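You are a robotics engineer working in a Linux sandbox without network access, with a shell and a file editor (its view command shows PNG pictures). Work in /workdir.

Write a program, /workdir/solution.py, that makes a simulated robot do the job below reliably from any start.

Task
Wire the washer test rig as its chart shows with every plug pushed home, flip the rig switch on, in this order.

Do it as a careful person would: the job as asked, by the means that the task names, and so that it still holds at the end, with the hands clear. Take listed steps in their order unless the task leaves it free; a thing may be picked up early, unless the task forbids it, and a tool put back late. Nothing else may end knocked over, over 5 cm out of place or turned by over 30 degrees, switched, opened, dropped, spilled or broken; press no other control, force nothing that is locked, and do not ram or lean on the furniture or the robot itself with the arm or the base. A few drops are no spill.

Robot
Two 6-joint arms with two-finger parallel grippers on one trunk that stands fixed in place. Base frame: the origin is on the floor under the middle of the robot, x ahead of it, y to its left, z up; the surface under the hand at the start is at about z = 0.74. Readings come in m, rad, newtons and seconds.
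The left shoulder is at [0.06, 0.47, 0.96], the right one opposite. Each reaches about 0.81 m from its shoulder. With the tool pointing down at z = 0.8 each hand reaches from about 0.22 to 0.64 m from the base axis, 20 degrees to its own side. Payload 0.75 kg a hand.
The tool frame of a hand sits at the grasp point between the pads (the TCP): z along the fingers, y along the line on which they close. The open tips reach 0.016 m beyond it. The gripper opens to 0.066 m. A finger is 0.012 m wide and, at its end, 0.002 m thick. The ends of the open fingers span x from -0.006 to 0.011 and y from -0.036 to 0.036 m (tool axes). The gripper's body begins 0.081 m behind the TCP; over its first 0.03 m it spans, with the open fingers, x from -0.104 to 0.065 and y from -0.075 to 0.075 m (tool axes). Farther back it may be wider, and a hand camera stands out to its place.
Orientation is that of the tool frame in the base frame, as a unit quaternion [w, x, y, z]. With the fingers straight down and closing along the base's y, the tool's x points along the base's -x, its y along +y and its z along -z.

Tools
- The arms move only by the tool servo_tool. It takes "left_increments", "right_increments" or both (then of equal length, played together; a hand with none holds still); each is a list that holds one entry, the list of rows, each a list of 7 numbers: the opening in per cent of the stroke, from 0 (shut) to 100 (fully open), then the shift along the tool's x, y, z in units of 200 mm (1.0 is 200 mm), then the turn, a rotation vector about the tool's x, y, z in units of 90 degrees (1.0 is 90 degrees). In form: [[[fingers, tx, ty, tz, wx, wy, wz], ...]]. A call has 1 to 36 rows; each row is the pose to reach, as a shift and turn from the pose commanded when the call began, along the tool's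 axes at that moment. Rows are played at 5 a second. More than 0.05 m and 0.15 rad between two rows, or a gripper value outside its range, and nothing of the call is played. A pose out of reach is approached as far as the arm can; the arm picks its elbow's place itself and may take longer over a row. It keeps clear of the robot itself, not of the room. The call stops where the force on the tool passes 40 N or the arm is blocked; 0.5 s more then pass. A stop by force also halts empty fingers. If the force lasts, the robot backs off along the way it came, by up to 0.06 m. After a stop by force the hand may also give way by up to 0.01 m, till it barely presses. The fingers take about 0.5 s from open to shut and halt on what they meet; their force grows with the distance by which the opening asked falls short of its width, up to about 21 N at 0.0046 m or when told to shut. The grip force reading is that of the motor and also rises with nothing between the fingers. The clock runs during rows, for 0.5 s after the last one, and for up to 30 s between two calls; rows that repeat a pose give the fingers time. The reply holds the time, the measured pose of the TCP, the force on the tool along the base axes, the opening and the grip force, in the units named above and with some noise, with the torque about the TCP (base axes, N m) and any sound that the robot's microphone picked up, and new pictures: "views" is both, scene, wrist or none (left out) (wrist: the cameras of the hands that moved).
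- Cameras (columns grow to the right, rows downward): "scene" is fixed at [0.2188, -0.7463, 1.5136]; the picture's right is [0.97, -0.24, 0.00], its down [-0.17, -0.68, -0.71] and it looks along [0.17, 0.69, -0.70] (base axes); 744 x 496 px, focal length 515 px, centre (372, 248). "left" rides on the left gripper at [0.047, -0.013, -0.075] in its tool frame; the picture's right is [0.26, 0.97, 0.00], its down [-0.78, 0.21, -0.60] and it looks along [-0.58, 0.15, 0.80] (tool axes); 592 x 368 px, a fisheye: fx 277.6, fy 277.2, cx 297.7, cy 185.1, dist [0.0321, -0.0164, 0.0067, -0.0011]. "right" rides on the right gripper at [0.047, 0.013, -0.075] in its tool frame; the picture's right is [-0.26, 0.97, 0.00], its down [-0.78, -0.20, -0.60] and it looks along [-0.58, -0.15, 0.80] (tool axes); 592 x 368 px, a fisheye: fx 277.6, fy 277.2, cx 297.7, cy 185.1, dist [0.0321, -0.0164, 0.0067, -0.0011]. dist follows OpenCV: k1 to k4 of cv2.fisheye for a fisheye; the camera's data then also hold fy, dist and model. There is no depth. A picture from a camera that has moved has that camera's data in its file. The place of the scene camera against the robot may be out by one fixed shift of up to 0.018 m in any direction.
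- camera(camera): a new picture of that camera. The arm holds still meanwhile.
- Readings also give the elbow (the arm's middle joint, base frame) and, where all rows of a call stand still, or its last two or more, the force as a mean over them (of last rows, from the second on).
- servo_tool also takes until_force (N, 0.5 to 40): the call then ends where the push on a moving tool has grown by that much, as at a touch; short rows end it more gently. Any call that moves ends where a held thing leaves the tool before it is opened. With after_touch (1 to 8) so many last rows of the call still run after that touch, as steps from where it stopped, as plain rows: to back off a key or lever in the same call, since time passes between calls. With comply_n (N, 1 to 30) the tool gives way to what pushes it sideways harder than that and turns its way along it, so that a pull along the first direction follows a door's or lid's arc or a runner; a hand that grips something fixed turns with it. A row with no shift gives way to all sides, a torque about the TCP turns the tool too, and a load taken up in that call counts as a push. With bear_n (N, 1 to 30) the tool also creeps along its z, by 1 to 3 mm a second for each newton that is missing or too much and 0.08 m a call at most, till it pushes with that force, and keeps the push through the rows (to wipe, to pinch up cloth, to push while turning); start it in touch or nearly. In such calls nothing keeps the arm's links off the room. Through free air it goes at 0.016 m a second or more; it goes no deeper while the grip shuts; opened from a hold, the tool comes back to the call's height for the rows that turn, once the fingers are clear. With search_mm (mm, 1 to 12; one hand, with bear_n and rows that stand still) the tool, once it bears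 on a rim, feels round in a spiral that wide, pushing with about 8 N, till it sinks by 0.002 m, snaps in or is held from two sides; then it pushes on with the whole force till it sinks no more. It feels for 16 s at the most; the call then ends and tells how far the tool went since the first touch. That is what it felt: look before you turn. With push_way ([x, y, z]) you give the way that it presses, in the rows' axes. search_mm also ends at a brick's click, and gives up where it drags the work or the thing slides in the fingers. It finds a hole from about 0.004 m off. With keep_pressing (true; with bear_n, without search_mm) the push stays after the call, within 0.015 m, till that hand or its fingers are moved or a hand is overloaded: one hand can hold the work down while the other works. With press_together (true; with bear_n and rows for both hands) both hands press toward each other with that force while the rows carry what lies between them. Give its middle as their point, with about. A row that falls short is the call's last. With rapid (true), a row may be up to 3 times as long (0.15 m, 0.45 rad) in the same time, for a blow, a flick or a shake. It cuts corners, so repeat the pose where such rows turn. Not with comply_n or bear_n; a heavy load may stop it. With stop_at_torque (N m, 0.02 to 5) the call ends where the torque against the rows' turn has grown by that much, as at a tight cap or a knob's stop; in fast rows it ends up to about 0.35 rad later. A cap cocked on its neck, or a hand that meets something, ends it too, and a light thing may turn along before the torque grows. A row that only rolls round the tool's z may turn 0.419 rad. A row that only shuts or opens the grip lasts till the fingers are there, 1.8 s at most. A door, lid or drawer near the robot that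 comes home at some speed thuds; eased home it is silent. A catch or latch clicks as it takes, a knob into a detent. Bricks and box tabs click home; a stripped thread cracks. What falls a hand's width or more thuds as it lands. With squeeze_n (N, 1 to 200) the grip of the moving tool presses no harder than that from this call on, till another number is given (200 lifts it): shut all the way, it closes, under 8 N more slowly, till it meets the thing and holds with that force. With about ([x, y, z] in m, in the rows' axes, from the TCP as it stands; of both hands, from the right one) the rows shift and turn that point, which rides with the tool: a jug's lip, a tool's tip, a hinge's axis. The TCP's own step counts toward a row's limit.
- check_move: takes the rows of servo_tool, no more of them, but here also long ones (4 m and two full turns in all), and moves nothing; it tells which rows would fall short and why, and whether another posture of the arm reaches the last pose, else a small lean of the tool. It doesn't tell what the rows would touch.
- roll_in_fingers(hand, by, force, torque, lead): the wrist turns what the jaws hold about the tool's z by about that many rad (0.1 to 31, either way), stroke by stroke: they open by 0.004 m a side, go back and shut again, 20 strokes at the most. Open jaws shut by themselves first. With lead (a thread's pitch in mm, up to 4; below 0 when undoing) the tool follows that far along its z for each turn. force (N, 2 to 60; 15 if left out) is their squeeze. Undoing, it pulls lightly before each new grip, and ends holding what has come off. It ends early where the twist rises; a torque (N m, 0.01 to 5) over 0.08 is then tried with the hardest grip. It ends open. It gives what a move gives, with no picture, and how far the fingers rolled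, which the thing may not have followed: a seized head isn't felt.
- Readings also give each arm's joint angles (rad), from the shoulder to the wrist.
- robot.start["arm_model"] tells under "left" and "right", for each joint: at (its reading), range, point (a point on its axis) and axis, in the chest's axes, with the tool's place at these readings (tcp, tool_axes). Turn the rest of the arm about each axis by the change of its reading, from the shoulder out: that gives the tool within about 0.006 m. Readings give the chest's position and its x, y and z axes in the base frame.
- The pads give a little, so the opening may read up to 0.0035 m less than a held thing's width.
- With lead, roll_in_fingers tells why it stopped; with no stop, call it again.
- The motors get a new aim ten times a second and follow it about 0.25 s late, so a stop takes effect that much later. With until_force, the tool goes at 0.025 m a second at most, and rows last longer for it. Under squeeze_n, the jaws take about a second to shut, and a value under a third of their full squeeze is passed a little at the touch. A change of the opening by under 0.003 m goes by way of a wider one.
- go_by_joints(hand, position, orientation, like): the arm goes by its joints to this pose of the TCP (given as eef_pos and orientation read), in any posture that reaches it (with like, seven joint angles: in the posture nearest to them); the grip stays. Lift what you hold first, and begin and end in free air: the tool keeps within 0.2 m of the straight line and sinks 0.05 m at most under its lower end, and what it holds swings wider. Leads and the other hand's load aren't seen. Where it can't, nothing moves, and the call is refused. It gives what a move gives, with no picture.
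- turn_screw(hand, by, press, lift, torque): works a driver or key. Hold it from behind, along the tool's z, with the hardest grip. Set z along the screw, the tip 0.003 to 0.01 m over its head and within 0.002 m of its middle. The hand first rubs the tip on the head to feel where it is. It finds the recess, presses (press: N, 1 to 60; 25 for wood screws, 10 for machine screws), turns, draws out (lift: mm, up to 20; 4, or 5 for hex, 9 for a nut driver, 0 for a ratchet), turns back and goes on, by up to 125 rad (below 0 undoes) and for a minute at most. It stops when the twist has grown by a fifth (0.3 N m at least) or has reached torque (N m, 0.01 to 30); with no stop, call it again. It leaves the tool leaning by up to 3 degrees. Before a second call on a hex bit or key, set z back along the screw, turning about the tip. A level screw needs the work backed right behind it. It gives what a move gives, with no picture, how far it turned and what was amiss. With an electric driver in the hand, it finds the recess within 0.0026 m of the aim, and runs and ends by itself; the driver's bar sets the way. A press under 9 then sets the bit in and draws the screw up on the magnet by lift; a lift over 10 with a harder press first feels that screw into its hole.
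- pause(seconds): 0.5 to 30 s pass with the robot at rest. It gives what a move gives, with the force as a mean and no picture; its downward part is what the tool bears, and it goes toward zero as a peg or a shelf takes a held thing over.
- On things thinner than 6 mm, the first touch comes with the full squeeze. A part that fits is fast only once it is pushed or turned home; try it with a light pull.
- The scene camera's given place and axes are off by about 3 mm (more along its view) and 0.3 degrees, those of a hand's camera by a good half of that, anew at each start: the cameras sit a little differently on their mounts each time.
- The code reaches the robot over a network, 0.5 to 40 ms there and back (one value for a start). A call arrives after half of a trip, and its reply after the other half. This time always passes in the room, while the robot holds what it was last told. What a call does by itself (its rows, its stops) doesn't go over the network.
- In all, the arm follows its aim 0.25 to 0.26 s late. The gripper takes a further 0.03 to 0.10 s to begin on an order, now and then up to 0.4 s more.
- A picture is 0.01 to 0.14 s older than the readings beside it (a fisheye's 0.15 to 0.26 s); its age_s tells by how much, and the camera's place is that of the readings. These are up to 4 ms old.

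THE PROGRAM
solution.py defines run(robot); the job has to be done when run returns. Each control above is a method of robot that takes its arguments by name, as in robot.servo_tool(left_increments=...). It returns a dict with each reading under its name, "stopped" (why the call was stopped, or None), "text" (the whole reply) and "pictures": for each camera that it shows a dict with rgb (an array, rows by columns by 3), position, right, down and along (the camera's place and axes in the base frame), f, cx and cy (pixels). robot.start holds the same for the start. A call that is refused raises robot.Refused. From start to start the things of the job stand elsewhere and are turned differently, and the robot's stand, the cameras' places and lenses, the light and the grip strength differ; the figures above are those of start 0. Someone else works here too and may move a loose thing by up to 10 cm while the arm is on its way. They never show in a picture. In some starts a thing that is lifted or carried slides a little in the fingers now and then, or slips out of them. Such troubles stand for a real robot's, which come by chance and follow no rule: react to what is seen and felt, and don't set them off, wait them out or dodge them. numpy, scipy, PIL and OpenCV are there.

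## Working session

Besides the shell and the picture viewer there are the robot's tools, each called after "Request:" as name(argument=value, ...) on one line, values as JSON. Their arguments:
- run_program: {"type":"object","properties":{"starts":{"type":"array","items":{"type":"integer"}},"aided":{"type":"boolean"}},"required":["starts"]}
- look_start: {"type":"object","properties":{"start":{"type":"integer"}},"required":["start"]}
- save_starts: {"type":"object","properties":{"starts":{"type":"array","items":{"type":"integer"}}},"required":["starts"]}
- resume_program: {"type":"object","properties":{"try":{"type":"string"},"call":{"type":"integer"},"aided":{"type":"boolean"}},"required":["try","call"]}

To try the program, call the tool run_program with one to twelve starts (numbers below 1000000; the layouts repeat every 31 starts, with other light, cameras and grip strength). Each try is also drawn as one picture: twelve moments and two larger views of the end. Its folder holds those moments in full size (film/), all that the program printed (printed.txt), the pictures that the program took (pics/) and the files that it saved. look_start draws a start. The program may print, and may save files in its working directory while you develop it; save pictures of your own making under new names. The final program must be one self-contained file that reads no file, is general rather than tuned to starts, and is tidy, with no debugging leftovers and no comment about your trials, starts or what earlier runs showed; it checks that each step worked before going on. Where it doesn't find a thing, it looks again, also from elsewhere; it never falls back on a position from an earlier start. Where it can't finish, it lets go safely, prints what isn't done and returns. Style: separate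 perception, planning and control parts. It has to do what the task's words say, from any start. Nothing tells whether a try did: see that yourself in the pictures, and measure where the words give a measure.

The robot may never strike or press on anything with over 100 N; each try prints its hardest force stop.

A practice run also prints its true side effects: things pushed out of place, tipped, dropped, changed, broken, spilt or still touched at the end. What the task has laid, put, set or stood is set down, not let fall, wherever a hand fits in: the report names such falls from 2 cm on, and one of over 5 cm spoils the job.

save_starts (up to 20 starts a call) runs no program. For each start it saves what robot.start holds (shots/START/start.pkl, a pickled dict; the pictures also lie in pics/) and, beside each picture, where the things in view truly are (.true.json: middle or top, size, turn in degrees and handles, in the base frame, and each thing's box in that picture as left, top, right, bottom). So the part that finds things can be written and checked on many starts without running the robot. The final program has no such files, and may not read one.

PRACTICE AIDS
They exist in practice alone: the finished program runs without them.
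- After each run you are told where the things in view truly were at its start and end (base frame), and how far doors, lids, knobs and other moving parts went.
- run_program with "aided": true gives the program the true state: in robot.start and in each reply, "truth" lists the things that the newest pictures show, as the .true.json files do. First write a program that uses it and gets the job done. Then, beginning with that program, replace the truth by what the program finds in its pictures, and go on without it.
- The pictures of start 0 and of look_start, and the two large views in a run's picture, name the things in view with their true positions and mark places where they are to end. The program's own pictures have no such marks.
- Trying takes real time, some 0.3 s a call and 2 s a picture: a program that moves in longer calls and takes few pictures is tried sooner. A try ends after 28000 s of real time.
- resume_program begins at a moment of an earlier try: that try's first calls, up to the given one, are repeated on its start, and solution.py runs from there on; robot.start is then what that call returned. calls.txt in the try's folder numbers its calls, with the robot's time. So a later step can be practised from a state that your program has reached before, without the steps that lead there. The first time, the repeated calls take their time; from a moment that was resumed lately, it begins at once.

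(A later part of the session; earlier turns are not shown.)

```bash
cd /workdir/src; cat p4_chart.py p5_plan.py
```

```text
# ======================================================================================
# Perception: the chart
# ======================================================================================
# On the chart's face, from the middle of its foot: rows of a letter, a colour bar and a part's name.
CHART_HALF, CHART_HEIGHT, CHART_LEAN = 0.21, 0.298, 30
CHART_ROWS = {letter: 0.2425 - 0.0371 * i for i, letter in enumerate(CONTROLLER_SOCKETS)}
CHART_TILE, CHART_BAR, CHART_NAME = (0.159, 0.196), (0.014, 0.1535), (-0.195, 0.0015)


def line_width(text, height):
    return lettering(text, 100).shape[1] * height / 100


def line_marks(text, left, z, height, ink, paint, pieces):
    return word_marks(text, left - line_width(text, height) / 2, z, height, ink, paint, pieces)


def chart_name_marks(name, z):
    height = min(0.0214, (CHART_NAME[1] - CHART_NAME[0]) / line_width(name, 1))
    return line_marks(name, CHART_NAME[1], z, height, INK, LIGHT_PAINT, 3)[:2]


def search_chart(view):
    """Seek the chart behind the rig by its title and its letters; sets view.pose in its frame."""
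    boxes = [(-CHART_HALF, CHART_HALF, 0.035, 0.265, LIGHT_PAINT), (-CHART_HALF, CHART_HALF, 0.265, CHART_HEIGHT, DARK_PAINT)]
    marks = line_marks("TEST RIG WIRING", 0.197, 0.2825, 0.0197, LIGHT_PAINT, DARK_PAINT, 6)
    for letter, z in CHART_ROWS.items():
        boxes += [(*CHART_TILE, z - 0.0155, z + 0.0155, DARK_PAINT), (*CHART_BAR, z - 0.0115, z + 0.0115, 0.45),
                  (*CHART_NAME, z - 0.0107, z + 0.0107, 0.5)]
        marks += word_marks(letter, np.mean(CHART_TILE), z, 0.0214, LIGHT_PAINT, DARK_PAINT, 1)
    planes = [pose([x, 0, BENCH_Z], Rotation.from_euler("ZY", [yaw, CHART_LEAN], degrees=True).as_matrix())
              for x in np.arange(0.62, 0.86, 0.02) for yaw in range(-20, 21, 4)]
    return search_face(view, boxes, marks, planes, 0.003, (0.3, 0.05))


def read_chart(picture, camera, white):
    """The colours and the parts' names, each by letter, that a picture from `camera` shows clearly."""
    view = View(picture)
    view.read, view.white = camera, white
    colours, names = {}, {}
    if len(search_chart(view).points) < 6:
        return colours, names
    masks = {colour: colour_mask(view, colour) for colour in HUES}
    for letter, z in CHART_ROWS.items():
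        bar = view.project(np.array([[0, y, z] for y in np.linspace(*CHART_BAR, 30)[[2, 3, 4, -5, -4, -3]]]))
        shares = {colour: sample(mask, bar).mean() for colour, mask in masks.items()}
        if max(shares.values()) > 0.8:
            colours[letter] = max(shares, key=shares.get)
        if name := best_name(view, lambda part: chart_name_marks(part, z), 5, 0.75):
            names[letter] = name
    return colours, names


# ======================================================================================
# Perception: the switch
# ======================================================================================
LEVER_PIVOT = np.array([0.035, -0.060, 0.088])
LEVER_HALF = np.array([0.003, 0.005, 0.0085])
LEVER_THROW = np.radians(30)
LEVER_PLATE_HALF = np.array([0.0105, 0.008, 0.001])
CORNERS = np.array(list(itertools.product((-1, 1), repeat=3)))


def silhouette(view, points):
    sheet = np.zeros(view.grey.shape, np.uint8)
    return cv2.fillConvexPoly(sheet, cv2.convexHull(np.int32(16 * view.project(points))), 1, shift=4) > 0


def switch_is_on(view):
    """Whether the red lever leans away from the robot; None if the picture doesn't tell."""
    lever = CORNERS * LEVER_HALF + [0, 0, LEVER_HALF[2]]
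    off, on = (silhouette(view, apply(pose(LEVER_PIVOT, [0, lean, 0]), lever)) for lean in (-LEVER_THROW, LEVER_THROW))
    plate = silhouette(view, LEVER_PIVOT + CORNERS * LEVER_PLATE_HALF)
    red = colour_mask(view, "RED")
    red_off, red_on = (red[own].sum() / max(own.sum(), 10) for own in (off & ~on & ~plate, on & ~off & ~plate))
    print("   switch", red_off, red_on, (off & ~on & ~plate).sum(), (on & ~off & ~plate).sum())  #dbg
    return None if abs(red_on - red_off) < 0.3 else bool(red_on > red_off)


# ======================================================================================
# Perception: what is known of the bench
# ======================================================================================
@dataclass
class Socket:
    """A socket and the colour of the plug that belongs in it."""
    name: str
    y: float
    colour: str
    filled: bool = False
    tries: int = 0

    @property
    def home(self):
        """The pose of a plug that is pushed home in it."""
        return pose([-PLUG_HALF[0], self.y, SOCKET_Z])


class Eyes:
    """Places the hands' pictures against the rig, and remembers the labels and loose plugs in them."""

    def __init__(self, calibration):
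        self.calibration = calibration
        self.marks = plain_marks()
        self.plates = {}
        self.whites = {}
        self.loose = {colour: [] for colour in HUES}

    def has_found_rig(self, hand):
        return hand in self.whites

    def place(self, hand, joints, picture):
        """The picture as a View with its pose; None if this hand has yet to find the rig."""
        view = View(picture)
        if self.has_found_rig(hand):
            matches = locate_camera(view, *self.calibration.expect(hand, joints, view), self.marks)
        else:
            matches = search_rig(view, self.marks)
            if len(matches.points) < 7 or np.ptp(matches.points[:, 1]) < 0.12:
                return None
        if len(matches.points):
            self.calibration.add(hand, joints, view, matches)
        for y in set(PLATE_SOCKETS) - set(self.plates.values()):
            if (name := read_label(view, y)) and name not in self.plates:
                self.plates[name] = y
                self.marks += label_marks(name, y)
        white = bench_white(view)
        view.white = self.whites[hand] = self.whites.get(hand, np.ones(3)) if white is None else white
        view.n = len(matches.points)  #dbg
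        return view

    def note_plugs(self, view, sockets):
        """Remember the loose plugs in a picture, the latest sightings first."""
        for colour in HUES:
            filled = [socket for socket in sockets if socket.colour == colour and socket.filled]
            if wanted := 2 - len(filled):
                seen = [plug for plug in lying_plugs(view, colour) if plug.fit > 0.65
                        and not any(in_line(view, plug.at, socket.home[:3, 3]) for socket in filled)]
                seen.sort(key=lambda plug: -plug.fit)
                earlier = self.loose[colour]
                for plug in seen:
                    earlier = without_nearest(earlier, plug.at, 0.05 if len(seen + earlier) <= wanted else 0.15)
                self.loose[colour] = (seen + earlier)[:wanted]

    def forget(self, plug):
        self.loose[plug.colour] = without_nearest(self.loose[plug.colour], plug.at, 0.05)


def in_line(view, first, second):
    """Whether two places would be taken for each other in a picture."""
    return norm(np.cross(unit(first - view.pose[:3, 3]), second - view.pose[:3, 3])) < 0.015


def nearest(plugs, place, within):
    near = [plug for plug in plugs if norm(plug.at - place) < within]
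    return min(near, key=lambda plug: norm(plug.at - place), default=None)


def without_nearest(plugs, place, within):
    gone = nearest(plugs, place, within)
    return [plug for plug in plugs if plug is not gone]


# ======================================================================================
# Planning
# ======================================================================================
# Solids as (lower corner, upper corner): the bench, the rig's board, its boxes and the parts on it.
FIXED_SOLIDS = np.array([
    [(-1, -1, -1), (1, 1, -0.006)],
    [(BOARD_FRONT, -0.45, 0), (0.14, 0.45, FRONT_Z[0])],
    [(0, -0.44, 0), (0.14, 0.44, FRONT_Z[1])],
    [(0.02, -0.44, 0), (0.14, 0.44, 0.125)],
])
CARRY_Z = 0.056
CARRY_X = -0.10
HOVER = 0.04
STAND_OFF = 0.012
RELEASE_OPENING = 0.031


def hand_points(opening):
    """Points on the outside of the hand, in the tool's frame."""
    depth = np.linspace(0, 0.066, 12)
    points = [np.c_[edge + slope * depth, side * (opening / 2 + thickness * (0.002 + 0.38 * depth)), FINGERTIP[2] - depth]
              for edge, slope in ((-0.002, -0.39), (0.008, 0.27)) for side in (-1, 1) for thickness in (0, 1)]
    for x, half_width, z in ((-0.04, 0.075, -0.075), (0.025, 0.075, -0.075), (0.065, 0.025, -0.072),
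                             (-0.10, 0.035, -0.095), (-0.122, 0.035, -0.12)):
        points.append(np.array([[x, y, z] for y in np.linspace(-half_width, half_width, 5)]))
    return np.concatenate(points)


def solids_of(sockets):
    """All that the hand must not touch: the fixed solids and the plugs that are in."""
    plugs = [[(-0.04, socket.y - PLUG_HALF[1], SOCKET_Z - PLUG_HALF[2]), (0, socket.y + PLUG_HALF[1], SOCKET_Z + PLUG_HALF[2])]
             for socket in sockets if socket.filled]
    return np.concatenate([FIXED_SOLIDS, np.reshape(plugs, (-1, 2, 3))])


def clearance(tool, opening, solids):
    """The least distance between the hand and the solids; below zero if it is in one."""
    points = apply(tool, hand_points(opening))[:, None]
    return np.maximum(solids[:, 0] - points, points - solids[:, 1]).max(-1).min()


def strain(arm, tool):
    """How near a pose takes the arm to the ends of its reach or to a straight wrist; inf if too near."""
    joints = arm.joints_for(tool)
    if joints is None:
        return np.inf
    room = np.r_[arm.chain.room(joints)[[1, 2, 3, 5]], joints[4]]
    spare = (room - [0.025, 0.35, 0.9, 0.15, 0.18]) / [0.25, 0.4, 0.8, 0.3, 0.25]
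    return np.inf if spare.min() < 0 else 3 * (np.maximum(1 - spare, 0) ** 2).sum()


def pose_cost(arm, tool, opening, solids):
    """How bad it is to work at a pose; inf if it can't be done."""
    gap = clearance(tool, opening, solids)
    return np.inf if gap < 0.001 else strain(arm, tool) + max(0.005 - gap, 0) / 0.002


def grasp_pose(tilt, setback, swivel=0):
    """The tool in the frame of a level plug: its fingertips low on the body and short of the front."""
    lean = np.radians(tilt)
    tips = [0.006 * np.tan(lean) - 0.001 - setback, 0, 0.005 * abs(np.sin(lean)) - 0.0055]
    return hand_pose(tips, tilt, swivel) @ pose(-FINGERTIP)


@dataclass
class Plan:
    """Which arm takes a plug how, and the plug's goal.

    The hand comes `swivel` degrees askew, and the closing fingers turn the plug into line.
    """
    cost: float
    arm: "Arm"
    tilt: float
    setback: float
    swivel: float
    goal: np.ndarray

    def tool_at(self, plug):
        return level(plug.pose) @ grasp_pose(self.tilt, self.setback, self.swivel)


def plan_move(arms, plug, goal, solids, tilts=(15, 20, 25, 30, 35, 40, 45)):
    """The easiest way to take a plug and bring it to `goal`, or None."""
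    best = Plan(np.inf, None, 0, 0, 0, goal)
    for arm, tilt, setback in itertools.product(arms, tilts, (0, 0.004)):
        cost = abs(tilt - 24) / 20 + 100 * setback
        if cost < best.cost:
            cost += 1.5 * pose_cost(arm, goal @ grasp_pose(tilt, setback), RELEASE_OPENING, solids)
        for swivel in (0, -12, 12, -24, 24):
            plan = Plan(cost + (swivel / 16) ** 2, arm, tilt, setback, swivel, goal)
            if plan.cost < best.cost:
                plan.cost += pose_cost(arm, plan.tool_at(plug), RELEASE_OPENING, solids)
                best = min(best, plan, key=lambda option: option.cost)
    return best if best.arm else None


def plan_relay(arms, plug, socket, solids, others):
    """A move to a free place on the bench from which the plug is easier to plug in, or None."""
    places = []
    turned = heading(plug.pose)
    for x, y, yaw in itertools.product((-0.11, -0.15), np.linspace(plug.at[1], socket.y, 5), {0, 0.35 * turned}):
        place = Plug(plug.colour, pose([x, y, PLUG_HALF[2]], [0, 0, np.radians(yaw)]), 1, 0)
        onward = plan_move(arms, place, socket.home, solids, (20, 30, 40))
        if onward and not nearest(others, place.at, 0.035):
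            places.append((onward.cost + 5 * norm(place.at - plug.at), place.pose))
    options = []
    for cost, place in sorted(places, key=lambda entry: entry[0]):
        if plan := plan_move(arms, plug, place, solids, (-10, 0, 10, 25, 40)):
            plan.cost += cost
            options.append(plan)
        if len(options) == 4:
            break
    return min(options, key=lambda plan: plan.cost, default=None)


def carry_path(start, goal):
    """A plug's way from where it lies to just before its goal: low, but over the plugs that are in."""
    if abs(start[1, 3] - goal[1, 3]) < 0.02 or goal[2, 3] < SOCKET_Z:
        return [pose([min(-0.07 - start[0, 3], 0), 0, CARRY_Z - start[2, 3]]) @ start]
    return [pose([min(CARRY_X - start[0, 3], 0), 0, CARRY_Z - start[2, 3]]) @ start,
            pose([CARRY_X - goal[0, 3], 0, CARRY_Z - goal[2, 3]]) @ goal]


def vantage(arms, place, away, yaw=0.0):
    """An arm and a pose from which `place` shows between the open fingers, `away` beyond them."""
    options = []
    for arm, tilt in itertools.product(arms, (0, 12, 24, 36, 48)):
        tool = hand_pose(place, tilt, yaw) @ pose([0.25 * away - 0.005, 0, -away])
        options.append((pose_cost(arm, tool, FULL_OPENING, FIXED_SOLIDS) + abs(tilt - 12) / 25, arm, tool))
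    cost, arm, tool = min(options, key=lambda option: option[0])
    if cost == np.inf:
        raise Trouble("no hand can look there")
    return arm, tool


def pair_up(sockets, loose):
    """Give the known loose plugs their sockets, such that the two ends of a lead don't cross."""
    pairs = []
    for colour, plugs in loose.items():
        empty = [socket for socket in sockets if socket.colour == colour and not socket.filled]
        pairs += min((list(zip(plugs, order)) for order in itertools.permutations(empty)),
                     key=lambda choice: sum((plug.at[1] - socket.y) ** 2 for plug, socket in choice))
    return pairs


def overhang(socket, sockets, plug):
    """How much the cable of a plug in `socket` would be in the way of picking up `plug`, 0 to 1."""
    other = next(other for other in sockets if other.colour == socket.colour and other is not socket)
    out = np.linspace(0, 0.16, 17)
    arch = np.c_[-out, socket.y + np.sign(other.y - socket.y) * 4 * np.maximum(out - 0.07, 0) ** 2]
    return (np.clip(1.6 - norm(arch - plug.at[:2], axis=1) / 0.025, 0, 1) * (1 - 4 * out)).max()


def next_pair(pairs, sockets):
    """The plug to do next: one whose cable will hinder the rest least, and which drags its lead least."""
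    def cost(pair):
        plug, socket = pair
        rest = [other for other in pairs if other is not pair]
        hindrance = sum(overhang(socket, sockets, other) - overhang(their, sockets, plug) for other, their in rest)
        drag = any(other.colour == plug.colour for other, _ in rest) * norm(plug.at[:2] - [-0.04, socket.y])
        return socket.tries + hindrance + 2 * drag

    return min(pairs, key=cost)
```

```bash
cd /workdir/src; cat p6_arm.py p7_job.py
```

```text
# ======================================================================================
# Control: one arm
# ======================================================================================
class Arm:
    """Moves one arm to true poses, allowing for its calibration and for the friction in its joints.

    A joint only turns once its command leads it by enough to beat the friction.  `lead` is the
    estimate of command minus reading, so that a joint that is to turn back is first told to cross
    that dead band.
    """
    DEAD_BAND = np.array([0.0025, 0.012, 0.006, 0.0025, 0.0027, 0.003])
    MAX_ROWS = 36
    ROW_UNITS = np.array([0.2] * 3 + [np.pi / 2] * 3)

    def __init__(self, robot, hand, calibration):
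        self.robot, self.hand, self.calibration = robot, hand, calibration
        self.chain = calibration.chains[hand]
        self.side = 1 if hand == "left" else -1
        self.grip = FULL_OPENING
        self.lead = np.zeros(6)
        self.note(robot.start)

    def note(self, reply):
        """Take in the readings of a reply; the tool's pose tells the joints more finely than they read."""
        self.reply = reply
        self.opening = reply[f"{self.hand}_opening"]
        self.force = np.array(reply[f"{self.hand}_force"])
        coarse = np.array(reply[f"{self.hand}_joint angles"])[self.chain.used]
        turn = Rotation.from_quat(np.roll(reply[f"{self.hand}_orientation"], -1)).as_matrix()
        tool, points, axes = self.chain.lines(coarse)
        trust = np.array([1e4] * 3 + [1.6e3] * 3)
        rates = turn_rates(points, axes, tool) * trust[:, None]
        error = twist(inv(tool) @ pose(reply[f"{self.hand}_eef_pos"], turn)) * trust
        self.joints = coarse + np.linalg.solve(rates.T @ rates + 2e3 ** 2 * np.eye(6), rates.T @ error)

    @property
    def tool(self):
        return self.calibration.tool(self.hand, self.joints)

    def joints_for(self, goal):
        """The joint readings at which the tool is truly at `goal`, or None if it can't get there."""
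        offsets = self.calibration.offsets(self.hand)
        joints = self.chain.reach(self.calibration.rig @ goal)
        return None if joints is None or self.chain.room(joints - offsets).min() < 0 else joints - offsets

    def band(self, joints):
        """The leads at which each joint begins to turn down and up; the shoulder's grows with its load."""
        points = self.chain.lines(joints)[1]
        low = -self.DEAD_BAND.copy()
        low[1] = -0.002 - 0.078 * norm((points[2] + points[4])[:2] / 2 - points[1, :2])
        return low, self.DEAD_BAND

    def lead_for(self, joints, turn):
        low, high = self.band(joints)
        return np.where(turn > 0.0007, high, np.where(turn < -0.0007, low, np.clip(self.lead, low, high)))

    def rows_through(self, aims):
        """The commands with more put between them, so that no step is too long for a row."""
        rows = [self.joints + self.lead]
        for aim in aims:
            change = twist(inv(self.chain.tool(rows[-1])) @ self.chain.tool(aim))
            rows += list(np.linspace(rows[-1], aim, int(max(norm(change[:3]) / 0.045, norm(change[3:]) / 0.135)) + 2)[1:])
        return rows[1:]

    def play(self, aims, grip, **options):
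        """Send commands, given as joint angles, in as few calls as may be; False if they were stopped."""
        aims, self.grip = self.rows_through(aims), grip
        while aims:
            count = len(aims) if len(aims) <= self.MAX_ROWS else self.MAX_ROWS - 6
            batch, aims = aims[:count], aims[count:]
            origin = inv(self.chain.tool(self.joints + self.lead))
            rows = [[100 * grip / FULL_OPENING, *(twist(origin @ self.chain.tool(aim)) / self.ROW_UNITS).tolist()]
                    for aim in batch]
            self.note(self.robot.servo_tool(**{f"{self.hand}_increments": [rows]}, **({} if aims else options)))
            if self.reply["stopped"]:
                self.lead = np.zeros(6)
                return False
            self.lead = batch[-1] - self.joints
        return True

    def move(self, *goals, grip=None, speed=0.15, hold=2, free=True, **options):
        """Go through poses, evenly in the joints, at `speed` (m/s); `free` says that nothing is touched."""
        target, aims = self.joints, []
        for goal in goals:
            start, target = target, self.joints_for(goal)
            if target is None:
                raise Trouble(f"the {self.hand} arm can't reach a pose")
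            change = twist(inv(self.chain.tool(start)) @ self.chain.tool(target))
            count = max(norm(change[:3]) * 5 / speed, norm(change[3:]) / 0.1, np.abs(target - start).max() / 0.15)
            ends = [joints + self.lead_for(joints, target - start) for joints in (start, target)]
            aims += list(np.linspace(*ends, int(count) + 2)[1:])
        done = self.play(aims + aims[-1:] * hold, self.grip if grip is None else grip, **options)
        if done and free:
            turned = self.joints - start
            self.lead = self.lead_for(self.joints, turned * (np.abs(turned) > 0.003))
        return done

    def settle(self, goal, point=(0, 0, 0), within=0.0007, tries=6):
        """Correct until a point that rides with the tool is where `goal` puts it; returns the miss."""
        for attempt in range(tries + 1):
            miss = norm(apply(self.tool, point) - apply(goal, point))
            if miss < within or attempt == tries:
                return miss
            self.move(goal, speed=0.05, hold=1)

    def set_grip(self, grip, rows=4, **options):
        return self.play([self.joints + self.lead] * rows, grip, **options)

    def shove(self, shift):
        """Advance the command by a shift in the base frame, whether or not the tool follows."""
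        aim = self.joints + self.lead
        further = self.chain.solve(pose(shift) @ self.chain.tool(aim), aim)
        return further is not None and self.play([(aim + further) / 2] + [further] * 2, self.grip)

    def relax(self):
        """Stop pressing on whatever is touched."""
        self.play([self.joints + self.lead / 2, self.joints, self.joints], self.grip)

    def holds_plug(self):
        return self.grip == 0 and HELD_OPENINGS[0] < self.opening < HELD_OPENINGS[1]

    def heard(self, sound):
        return any(line.startswith("heard") and sound in line for line in self.reply["text"].splitlines())


# ======================================================================================
# Control: the job
# ======================================================================================
TRAVEL_Z = 0.13
MAX_TRIES = 6
HELD_OPENINGS = (0.0165, 0.0215)


class Wirer:
    """Does the job step by step with both arms, one at a time."""

    def __init__(self, robot):
        self.calibration = Calibration({hand: Chain(robot.start, hand) for hand in ("left", "right")})
        self.arms = [Arm(robot, hand, self.calibration) for hand in self.calibration.chains]
        self.eyes = Eyes(self.calibration)
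        self.unparked = list(self.arms)
        self.sockets = []
        self.switched_on = False

    # ---------------------------------------------------------------- getting about
    def from_base(self, tool):
        return inv(self.calibration.rig) @ tool

    def way_up(self, arm):
        """The poses that take the hand straight out of its work to the travelling height."""
        tool = arm.tool
        if tool[2, 3] > TRAVEL_Z - 0.02:
            return []
        rise = TRAVEL_Z - tool[2, 3]
        ways = [pose([0, 0, rise]) @ tool, tool @ pose([0, 0, -rise]), tool @ pose([0, 0, -rise / 2])]
        return [way for way in ways if strain(arm, way) < np.inf][:1]

    def park(self, arm):
        arm.move(*self.way_up(arm), self.from_base(hand_pose([0.30, 0.45 * arm.side, 1.02], 5)), speed=0.2, hold=0)
        self.unparked = [other for other in self.unparked if other is not arm]

    def travel(self, arm, goal, grip=FULL_OPENING):
        """Bring a hand to a pose over the bench, with the other one out of the way, and look."""
        for other in self.unparked:
            if other is not arm:
                self.park(other)
        self.unparked = [arm]
        way = self.way_up(arm) if norm(arm.tool[:2, 3] - goal[:2, 3]) > 0.03 else []
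        if not arm.move(*way, goal, grip=grip, speed=0.2, views="wrist"):
            arm.move(*self.way_up(arm), goal, speed=0.1, views="wrist")
        return self.look(arm)

    def look(self, arm):
        if arm.hand not in arm.reply["pictures"]:
            arm.set_grip(arm.grip, 1, views="wrist")
        view = self.eyes.place(arm.hand, arm.joints, arm.reply["pictures"][arm.hand])
        if view and not arm.holds_plug():
            self.eyes.note_plugs(view, self.sockets)
        return view

    def look_at(self, place, away, arms=None, yaw=0.0):
        return self.travel(*vantage(arms or self.arms, place, away, yaw))

    # ---------------------------------------------------------------- survey
    def find_rig(self, arm):
        for x, y, z, tilt in ((0.36, 0.2, 0.96, 35), (0.34, 0.08, 0.98, 30), (0.34, 0.3, 0.94, 40), (0.3, 0.15, 1.0, 25)):
            if self.travel(arm, self.from_base(hand_pose([x, y * arm.side, z], tilt)), grip=0):
                return
        raise Trouble(f"the {arm.hand} hand's camera didn't find the rig")

    def look_near(self, arm, y, z, x, tilts, yaw=0.0):
        """Look from a place at the first of some tilts that is in reach; None if there is none."""
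        tools = [tool for tilt in tilts if strain(arm, tool := hand_pose([x, y, z], tilt, yaw)) < np.inf]
        return self.travel(arm, tools[0]) if tools else None

    def sweep(self, arm, x=-0.17, z=0.17, spots=(0.08, 0.25, 0.42)):
        """Look over an arm's half of the bench."""
        for y in spots:
            self.look_near(arm, y * arm.side, z, x, (0, 10, 20, 30))

    def survey(self):
        """Find the rig with each hand, read its plates and the chart, and see where the plugs lie."""
        colours, names = {}, {}

        def read_from(arm, y, z):
            if min(len(set(colours.values())), len(set(names.values()))) == len(CHART_ROWS):
                return
            if view := self.look_near(arm, y, z, -0.14, (30, 38), -8 * arm.side):
                found = read_chart(arm.reply["pictures"][arm.hand], self.calibration.rig @ view.pose, view.white)
                colours.update(found[0])
                names.update(found[1])
                log("chart", len(colours), len(names))  #dbg

        for arm in self.arms:
            self.find_rig(arm)
            self.look_near(arm, 0.03 * arm.side, 0.14, -0.15, (40, 30))
            read_from(arm, 0.02, 0.25)
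            self.sweep(arm)
        for arm, y, z in itertools.product(self.arms, (0.08, -0.04, 0.14), (0.24, 0.30)):
            read_from(arm, y, z)
        for away, y in itertools.product((0.08, 0.05, 0.12), PLATE_SOCKETS):
            if y not in self.eyes.plates.values():
                self.look_at([0, y, SOCKET_Z + 0.02], away)
        if min(len(set(colours.values())), len(set(names.values())), len(self.eyes.plates)) < len(CHART_ROWS):
            raise Trouble("the chart or the plates could not be read")
        for letter, y in CONTROLLER_SOCKETS.items():
            self.sockets += [Socket(letter, y, colours[letter]),
                             Socket(names[letter], self.eyes.plates[names[letter]], colours[letter])]

    def missing_colours(self):
        return [colour for colour, plugs in self.eyes.loose.items()
                if len(plugs) < sum(socket.colour == colour and not socket.filled for socket in self.sockets)]

    def search(self):
        """Look over the bench from one place after another until every loose plug is known."""
        for x, z, spots in ((-0.17, 0.17, (0.08, 0.25, 0.42)), (-0.11, 0.14, (0.0, 0.16, 0.33, 0.5)),
                            (-0.25, 0.16, (0.04, 0.2, 0.36, 0.52))):
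            for arm, y in itertools.product(self.arms, spots):
                sides = {np.sign(sum(socket.y for socket in self.sockets if socket.colour == colour))
                         for colour in self.missing_colours()}
                if arm.side in sides or sides and y < 0.2:
                    self.sweep(arm, x, z, [y])

    # ---------------------------------------------------------------- one plug
    def find_again(self, view, plug, within):
        """The plug as this picture shows it."""
        found = nearest([seen for seen in lying_plugs(view, plug.colour)], plug.at, within)
        if found is None:
            self.eyes.forget(plug)
            raise Trouble(f"the {plug.colour} plug isn't where it was")
        log("  seen", found.at * 1000, heading(found.pose), "fit", found.fit, "up", found.pose[2, 2], "marks", view.n)  #dbg
        snap(view, found.pose, "seen")  #dbg
        return found

    def plan(self, plug, socket):
        solids = solids_of(self.sockets)
        plan = plan_move(self.arms, plug, socket.home, solids)
        if plan is None or plan.cost > 7:
            others = [other for plugs in self.eyes.loose.values() for other in plugs if norm(other.at - plug.at) > 0.01]
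            plan = plan_relay(self.arms, plug, socket, solids, others) or plan
        if plan is None:
            raise Trouble(f"no hand can take the {plug.colour} plug")
        log("  plan", plan.arm.hand, plan.cost, plan.tilt, plan.setback, plan.swivel, plan.goal[:3, 3])  #dbg
        return plan

    def pick(self, plug, plan):
        """Take a plug off the bench as planned; returns the tool's pose in the plug's frame."""
        arm = plan.arm
        view = self.travel(arm, plan.tool_at(plug) @ pose([0, 0, -HOVER]), grip=0.042)
        plug = self.find_again(view, plug, 0.025)
        left, right = np.clip((np.array(room_beside(view, plug)) - 0.002) / 2, 0.001, 0.006)
        opening = 2 * PLUG_HALF[1] + left + right + 0.01 * abs(np.sin(np.radians(plan.swivel)))
        tool = plan.tool_at(plug) @ pose([0, (left - right) / 2, 0])
        if pose_cost(arm, tool, opening, solids_of(self.sockets)) == np.inf:
            raise Trouble(f"the {plug.colour} plug lies otherwise than it seemed")
        above = tool @ pose([0, 0, -0.018])
        arm.move(above, grip=opening, speed=0.08, hold=1)
        miss = arm.settle(above, FINGERTIP, 0.0015, 2)
        log("  above", miss * 1000, "room", left, right)  #dbg
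        arm.move(tool @ pose([0, 0, -0.006]), speed=0.06, hold=1)
        miss = arm.settle(tool, FINGERTIP, 0.0015, 2)
        log("  down", (apply(arm.tool, FINGERTIP) - apply(tool, FINGERTIP)) * 1000, arm.force)  #dbg
        if miss > 0.005:
            arm.move(tool @ pose([0, 0, -HOVER]), speed=0.08)
            raise Trouble(f"the fingers didn't get down beside the {plug.colour} plug")
        arm.set_grip(0, 4)
        log("  shut", arm.opening)  #dbg
        if not arm.holds_plug():
            arm.set_grip(opening)
            arm.move(tool @ pose([0, 0, -HOVER]), speed=0.08)
            raise Trouble(f"the fingers didn't get hold of the {plug.colour} plug")
        self.eyes.forget(plug)
        grasp = inv(level(plug.pose) @ pose(turn=[0, 0, np.radians(plan.swivel)])) @ arm.tool
        return pose([grasp[0, 3], 0, grasp[2, 3]], [0, np.arctan2(grasp[2, 0], -grasp[0, 0]), 0]) @ hand_pose([0, 0, 0], 0)

    def carry(self, arm, poses, **options):
        arm.move(*poses, speed=0.1, **options)
        if not arm.holds_plug():
            raise Trouble("the plug slipped out of the fingers")

    def measure_grasp(self, arm, colour, grasp):
        """The tool's pose in the frame of the held plug, as the camera shows it."""
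        view = self.look(arm)
        plug = held_plug(view, colour, arm.tool @ inv(grasp))
        log("  held", plug.fit, twist(grasp @ inv(arm.tool) @ plug.pose) * 1000, "marks", view.n)  #dbg
        snap(view, plug.pose, "held")  #dbg
        return inv(plug.pose) @ arm.tool if plug.fit > 0.5 else grasp

    def let_go(self, arm):
        """Open the fingers, draw the hand back along them, and look."""
        arm.relax()
        arm.set_grip(RELEASE_OPENING, 3)
        arm.move(arm.tool @ pose([0, 0, -HOVER - 0.005]), speed=0.08, views="wrist")
        return self.look(arm)

    def lay_down(self, arm, tool, grasp):
        """Set the held plug on the bench, with the tool turned as at `tool` and at its place."""
        body = np.r_[CORNERS * (PLUG_HALF - 0.001), [NOSE_TIP - [0, 0, 0.004]]]
        lowest = min(apply(tool @ inv(grasp), body)[:, 2].min(), apply(tool, hand_points(0))[:, 2].min())
        tool = pose([0, 0, 0.002 - lowest]) @ tool
        self.carry(arm, [pose([0, 0, CARRY_Z - PLUG_HALF[2]]) @ tool, pose([0, 0, 0.008]) @ tool])
        arm.move(tool, speed=0.04, free=False)
        self.let_go(arm)

    def enter(self, arm, aim, grasp):
        """Feed the nose in as if the socket were where `aim` puts the plug; True if it went in."""
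        def tool_at(depth):
            return pose([depth - NOSE_LENGTH, 0, 0]) @ aim @ grasp

        nose = apply(inv(grasp), NOSE_TIP)
        arm.move(tool_at(-0.006), speed=0.05, hold=1)
        for depth in (-0.004, -0.003, -0.0025, -0.002, -0.002):
            arm.move(tool_at(depth), speed=0.05, hold=1)
            miss = apply(arm.tool, nose) - apply(tool_at(depth), nose)
            log("   near", (apply(arm.tool, nose) - [0, *aim[1:3, 3]]) * 1000)  #dbg
            if abs(miss[1]) < 0.0006 and abs(miss[2]) < 0.0009:
                break
        for depth in (0, 0.002, 0.004, 0.006):
            moved = arm.move(tool_at(depth), speed=0.02, hold=1, free=False)
            reached = apply(arm.tool, nose)[0]
            log("   feed", (apply(arm.tool, nose) - [0, *aim[1:3, 3]]) * 1000, arm.force)  #dbg
            if reached > 0.0025 or not moved or reached < depth - 0.0045:
                break
        return reached > 0.002 and arm.holds_plug()

    def push_home(self, arm, grasp):
        """Push a plug that is in its socket's mouth until it snaps; True if it did."""
        nose = apply(inv(grasp), NOSE_TIP)
        stops = 0
        for _ in range(20):
            moved = arm.shove(self.calibration.rig[:3, 0] * 0.002)
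            depth = apply(arm.tool, nose)[0]
            log("   push", apply(arm.tool, nose) * 1000, arm.force, moved, arm.heard("snap"))  #dbg
            if arm.heard("snap"):
                return True
            stops += not moved
            if stops == 2 or depth > NOSE_LENGTH + 0.004 or not arm.holds_plug():
                break
        return False

    def insert(self, arm, socket, grasp):
        """Bring the held plug to its socket and push it home; returns with the plug still held."""
        before = pose([-NOSE_LENGTH - STAND_OFF, 0, 0]) @ socket.home
        path = carry_path(arm.tool @ inv(grasp), socket.home)
        path = [way @ grasp for way in path if strain(arm, way @ grasp) < np.inf]
        self.carry(arm, [pose([0, 0, 0.015]) @ arm.tool, *path, pose([-0.008, 0, 0.002]) @ before @ grasp, before @ grasp],
                   views="wrist")
        for y, z in ((0, 0), (0, 0), (0.0015, 0), (-0.0015, 0), (0, 0.002), (0, -0.002)):
            grasp = self.measure_grasp(arm, socket.colour, grasp)
            if pose_cost(arm, socket.home @ grasp, 0.02, solids_of(self.sockets)) == np.inf:
                break
            if self.enter(arm, pose([0, y, z]) @ socket.home, grasp):
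                return grasp, self.push_home(arm, grasp)
            self.carry(arm, [before @ grasp], views="wrist")
        return grasp, None

    def check_seated(self, view, socket):
        """How far the plug stands out of its socket, or None if none is seen there."""
        plug = seated_plug(view, socket.colour, socket.home)
        log("  seated", socket.name, plug.fit, twist(inv(socket.home) @ plug.pose) * 1000)  #dbg
        snap(view, plug.pose, "in " + socket.name)  #dbg
        return socket.home[0, 3] - plug.at[0] if plug.fit > 0.5 else None

    def wire(self, plug, socket):
        """One try at bringing a plug into its socket, or at least to a better place on the bench."""
        log("wire", plug.colour, socket.name, plug.at * 1000, heading(plug.pose))  #dbg
        plug = self.find_again(self.look_at(plug.at, 0.11), plug, 0.12)
        plan = self.plan(plug, socket)
        grasp = self.pick(plug, plan)
        arm, picked_at = plan.arm, plan.arm.tool
        if plan.goal[2, 3] < SOCKET_Z:
            self.carry(arm, [pose([0, 0, CARRY_Z - PLUG_HALF[2]]) @ picked_at])
            self.lay_down(arm, plan.goal @ grasp, grasp)
            return
        grasp, snapped = self.insert(arm, socket, grasp)
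        if snapped is None:
            self.carry(arm, [pose([CARRY_X - socket.home[0, 3], 0, CARRY_Z - SOCKET_Z]) @ socket.home @ grasp])
            self.lay_down(arm, picked_at, grasp)
            raise Trouble(f"the {plug.colour} plug didn't go into {socket.name}")
        socket.filled = True
        socket.filled = self.check_seated(self.let_go(arm), socket) is not None or snapped

    def wire_all(self):
        while empty := [socket for socket in self.sockets if not socket.filled and socket.tries < MAX_TRIES]:
            if self.missing_colours():
                self.search()
            pairs = [pair for pair in pair_up(self.sockets, self.eyes.loose) if pair[1] in empty]
            if not pairs:
                return
            plug, socket = next_pair(pairs, self.sockets)
            socket.tries += 1
            try:
                self.wire(plug, socket)
            except Trouble as trouble:
                print(f"Trying again: {trouble}.")
                log("TROUBLE", trouble)  #dbg

    # ---------------------------------------------------------------- the switch
    def flip_switch(self):
        """Push the lever over with the shut fingertips, a little farther at each try."""
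        options = []
        for arm, tilt in itertools.product(self.arms, (20, 25, 30, 35, 40, 45)):
            tips = LEVER_PIVOT + [0, 0, 0.007 + 0.005 * np.sin(np.radians(tilt))]
            tool = hand_pose(tips, tilt) @ pose(-FINGERTIP)
            options.append((strain(arm, tool) + abs(tilt - 25) / 20, arm, tool))
        _, arm, tool = min(options, key=lambda option: option[0])
        watch = pose([-0.03, 0, 0.045]) @ tool
        for end in (-0.002, 0, 0.002, None):
            view = self.travel(arm, watch)
            snap(view, pose(LEVER_PIVOT), "switch")  #dbg
            self.switched_on = switch_is_on(view)
            if self.switched_on or end is None:
                return
            arm.move(pose([-0.03, 0, 0.01]) @ tool, grip=0, speed=0.08)
            arm.settle(pose([-0.024, 0, 0]) @ tool, FINGERTIP, 0.001, 3)
            for x in np.linspace(-0.016, end, 5):
                moved = arm.move(pose([x, 0, 0]) @ tool, speed=0.03, hold=1, free=False)
                log("   flip", apply(arm.tool, FINGERTIP) * 1000, arm.force, [l for l in arm.reply["text"].split("\n") if "heard" in l])  #dbg
                if not moved:
                    break
            arm.move(pose([-0.02, 0, 0.003]) @ tool, watch, speed=0.08)


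def run(robot):
    robot = Proxy(robot)  #dbg
    wirer = Wirer(robot)
    try:
        wirer.survey()
        wirer.wire_all()
        if all(socket.filled for socket in wirer.sockets):
            wirer.flip_switch()
    except Trouble as trouble:
        print(f"Stopped: {trouble}.")
    for arm in wirer.unparked:
        wirer.park(arm)
    print([socket.name for socket in wirer.sockets if not socket.filled], wirer.switched_on)
```

```bash
cd /workdir; cat devtools.py vw.py proxy.py an14.py t5.py; ls runs/011_start3 | head -30
```

```text
import pickle,time,os,sys,numpy as np,cv2
np.set_printoptions(suppress=True,linewidth=200,precision=1)
N=[0,0.];T0=time.time();IMS=[]
def log(*a):
    with open('log.txt','a') as f:
        print('%4d %4.0f %4.0f'%(N[0],N[1],time.time()-T0),*[('%.3f'%x if abs(x)<1 else '%.1f'%x) if isinstance(x,float) else x for x in a],file=f)
def _apply(T,P): return np.asarray(P)@T[:3,:3].T+T[:3,3]
def snap(v,P,tag,size=150,span=.04):
    u=v.project(P[:3,3]);r=span/np.linalg.norm(P[:3,3]-v.pose[:3,3])*v.focal[0];s=size/2/r
    A=np.array([[-s,0,size/2+s*u[0]],[0,-s,size/2+s*u[1]]])
    im=cv2.warpAffine(np.clip(255*(v.rgb[...,::-1]/255.)**.7,0,255).astype(np.uint8),A,(size,size),flags=cv2.INTER_CUBIC)
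    X=np.array([[x,y,z] for x in (-.0133,.0133) for y in (-.0093,.0093) for z in (-.0073,.0073)]+[[.026,y,.004] for y in (-.006,.006)])
    if tag!='switch':
        for a in (v.project(_apply(P,X))@A[:,:2].T+A[:,2]).round().astype(int): cv2.circle(im,tuple(a),1,(255,255,255),-1)
    cv2.putText(im,f'{N[0]} {tag}',(2,12),0,.4,(0,255,255),1,cv2.LINE_AA);IMS.append(im)
    L=IMS+[IMS[0]*0]*(-len(IMS)%12)
    cv2.imwrite('crops.jpg',np.vstack([np.hstack(L[i:i+12]) for i in range(0,len(L),12)]),[1,90])
class Proxy:
    def __init__(s,robot):
        s._r=robot;s.start=robot.start;s.Refused=robot.Refused;s._f=open('log.pkl','wb');pickle.dump(robot.start,s._f)
    def __getattr__(s,name):
        def call(**kw):
            try: o=getattr(s._r,name)(**kw)
            except s._r.Refused as e: log('REFUSED',e);raise
            pickle.dump((name,kw,o),s._f);s._f.flush();N[0]+=1;N[1]=o.get('t',N[1])
            if o.get('stopped'): log('STOPPED',o['stopped'][:150])
            for l in o['text'].split('\n'):
                if not l.startswith(('left','right','t:','chest','stop','heard: snap','picture')) and l.strip(): log('TEXT',l[:200])
            return o
        return call
import sys,glob,pickle,numpy as np
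from mont import mont
from proxy import load
run=glob.glob(f'runs/*{sys.argv[1]}')[0] if 'start' in sys.argv[1] else glob.glob(f'runs/{int(sys.argv[1]):03d}_*')[0]
S,L=load(run+'/log.pkl');ims=[];lab=[]
for n in sys.argv[4:]:
    for h,p in L[int(n)-1][2]['pictures'].items():
        im=np.clip(255*(p['rgb'][...,::-1]/255.)**.75,0,255).astype(np.uint8)
        ims.append(im if h=='scene' else im[::-1,::-1]);lab.append(f'{n} {h}')
mont(ims,int(sys.argv[2]),'v/m.png',float(sys.argv[3]),lab)
import pickle,sys,time,traceback
class Proxy:
    """logs every call and reply to log.pkl (a stream of pickles)"""
    def __init__(s,robot):
        s._r=robot;s.start=robot.start;s.Refused=robot.Refused;s._f=open('log.pkl','wb');pickle.dump(robot.start,s._f);s.n=0
    def __getattr__(s,name):
        def call(**kw):
            try: o=getattr(s._r,name)(**kw)
            except s._r.Refused as e: pickle.dump((name,kw,str(e)),s._f);s._f.flush();raise
            pickle.dump((name,kw,o),s._f);s._f.flush();s.n+=1;return o
        return call
def load(path):
    f=open(path,'rb');S=pickle.load(f);L=[]
    while True:
        try: L.append(pickle.load(f))
        except (EOFError,pickle.UnpicklingError): return S,L
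import sys;sys.path.insert(0,'src')
from wire import *
from proxy import load
np.set_printoptions(suppress=True,linewidth=220,precision=1)
S,L=load(sys.argv[1]+'/log.pkl');h=sys.argv[2];a0,a1=int(sys.argv[3]),int(sys.argv[4])
class R: start=S
cal=Calibration({h:Chain(S,h) for h in ('left','right')});A=Arm(R,h,cal);ch=A.chain
cmd=ch.tool(A.joints);D=[]
for i,(name,kw,o) in enumerate(L):
    if h+'_increments' not in kw: continue
    rows=kw[h+'_increments'][0];r=np.array(rows[-1][1:])*([.2]*3+[np.pi/2]*3);q0=A.joints
    cmd=cmd@step(r);A.note(o)
    if o['stopped']: cmd=ch.tool(A.joints);continue
    aim=ch.solve(cmd,A.joints)
    if a0<=i+1<=a1: print(i+1,len(rows),'lead',(aim-A.joints)*1000,'moved',(A.joints-q0)*1000,'low2 %.0f'%(A.band(A.joints)[0][1]*1000))
import sys;sys.path.insert(0,'src')
from wire import *
import pickle,time,json,glob
rg=pickle.load(open('rigs0.pkl','rb'))
print(rg[0,'left'])
CH=dict(A=('BLUE',.395),B=('RED',.195),C=('PURPLE',-.395),D=('GREEN',.295),E=('ORANGE',-.295),F=('YELLOW',-.195))
for i in range(31):
    class R: start=pickle.load(open(f'shots/{i}/start.pkl','rb'))
    W=Wirer(R);x0,y0=(rg[i,'left'][0]+rg[i,'right'][0])[:2]/2;W.calibration.values[:2]=x0,y0
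    for l,(c,y) in CH.items(): W.sockets+=[Socket(l,CONTROLLER_SOCKETS[l],c),Socket(c[0].lower(),y,c)]
    for f in glob.glob(f'shots/{i}/pics/*.true.json'):
        for t in json.load(open(f))['things']:
            if t['name'].endswith('plug'):
                c=t['name'].split()[0].upper();p=Plug(c,pose([t['centre'][0]-x0,t['centre'][1]-y0,.008],[0,0,np.radians(t['yaw']+90)]),1,0)
                if not nearest(W.eyes.loose[c],p.at,.01): W.eyes.loose[c].append(p)
    out='';t=time.time()
    while pairs:=pair_up(W.sockets,W.eyes.loose):
        p,s=next_pair(pairs,W.sockets);pl=plan_move(W.arms,p,s.home,solids_of(W.sockets))
        out+=f' {s.name}:'+('NONE' if pl is None else f'{pl.arm.hand[0]}{pl.tilt}'+('b' if pl.setback else '')+(f'/{pl.swivel}' if pl.swivel else '')+(f'({pl.cost:.0f})' if pl.cost>1.5 else ''))
        if pl is None:
            r=plan_relay(W.arms,p,s,solids_of(W.sockets),[]);out+='' if r is None else f'>{r.arm.hand[0]}{r.cost:.0f}'
        s.filled=True;W.eyes.forget(p)
    print(i,'%.2f %.2f'%(x0,y0),out,'%.0fs'%(time.time()-t))
calls.txt
crops.jpg
film
film.png
log.pkl
log.txt
pics
printed.txt
solution.py
```

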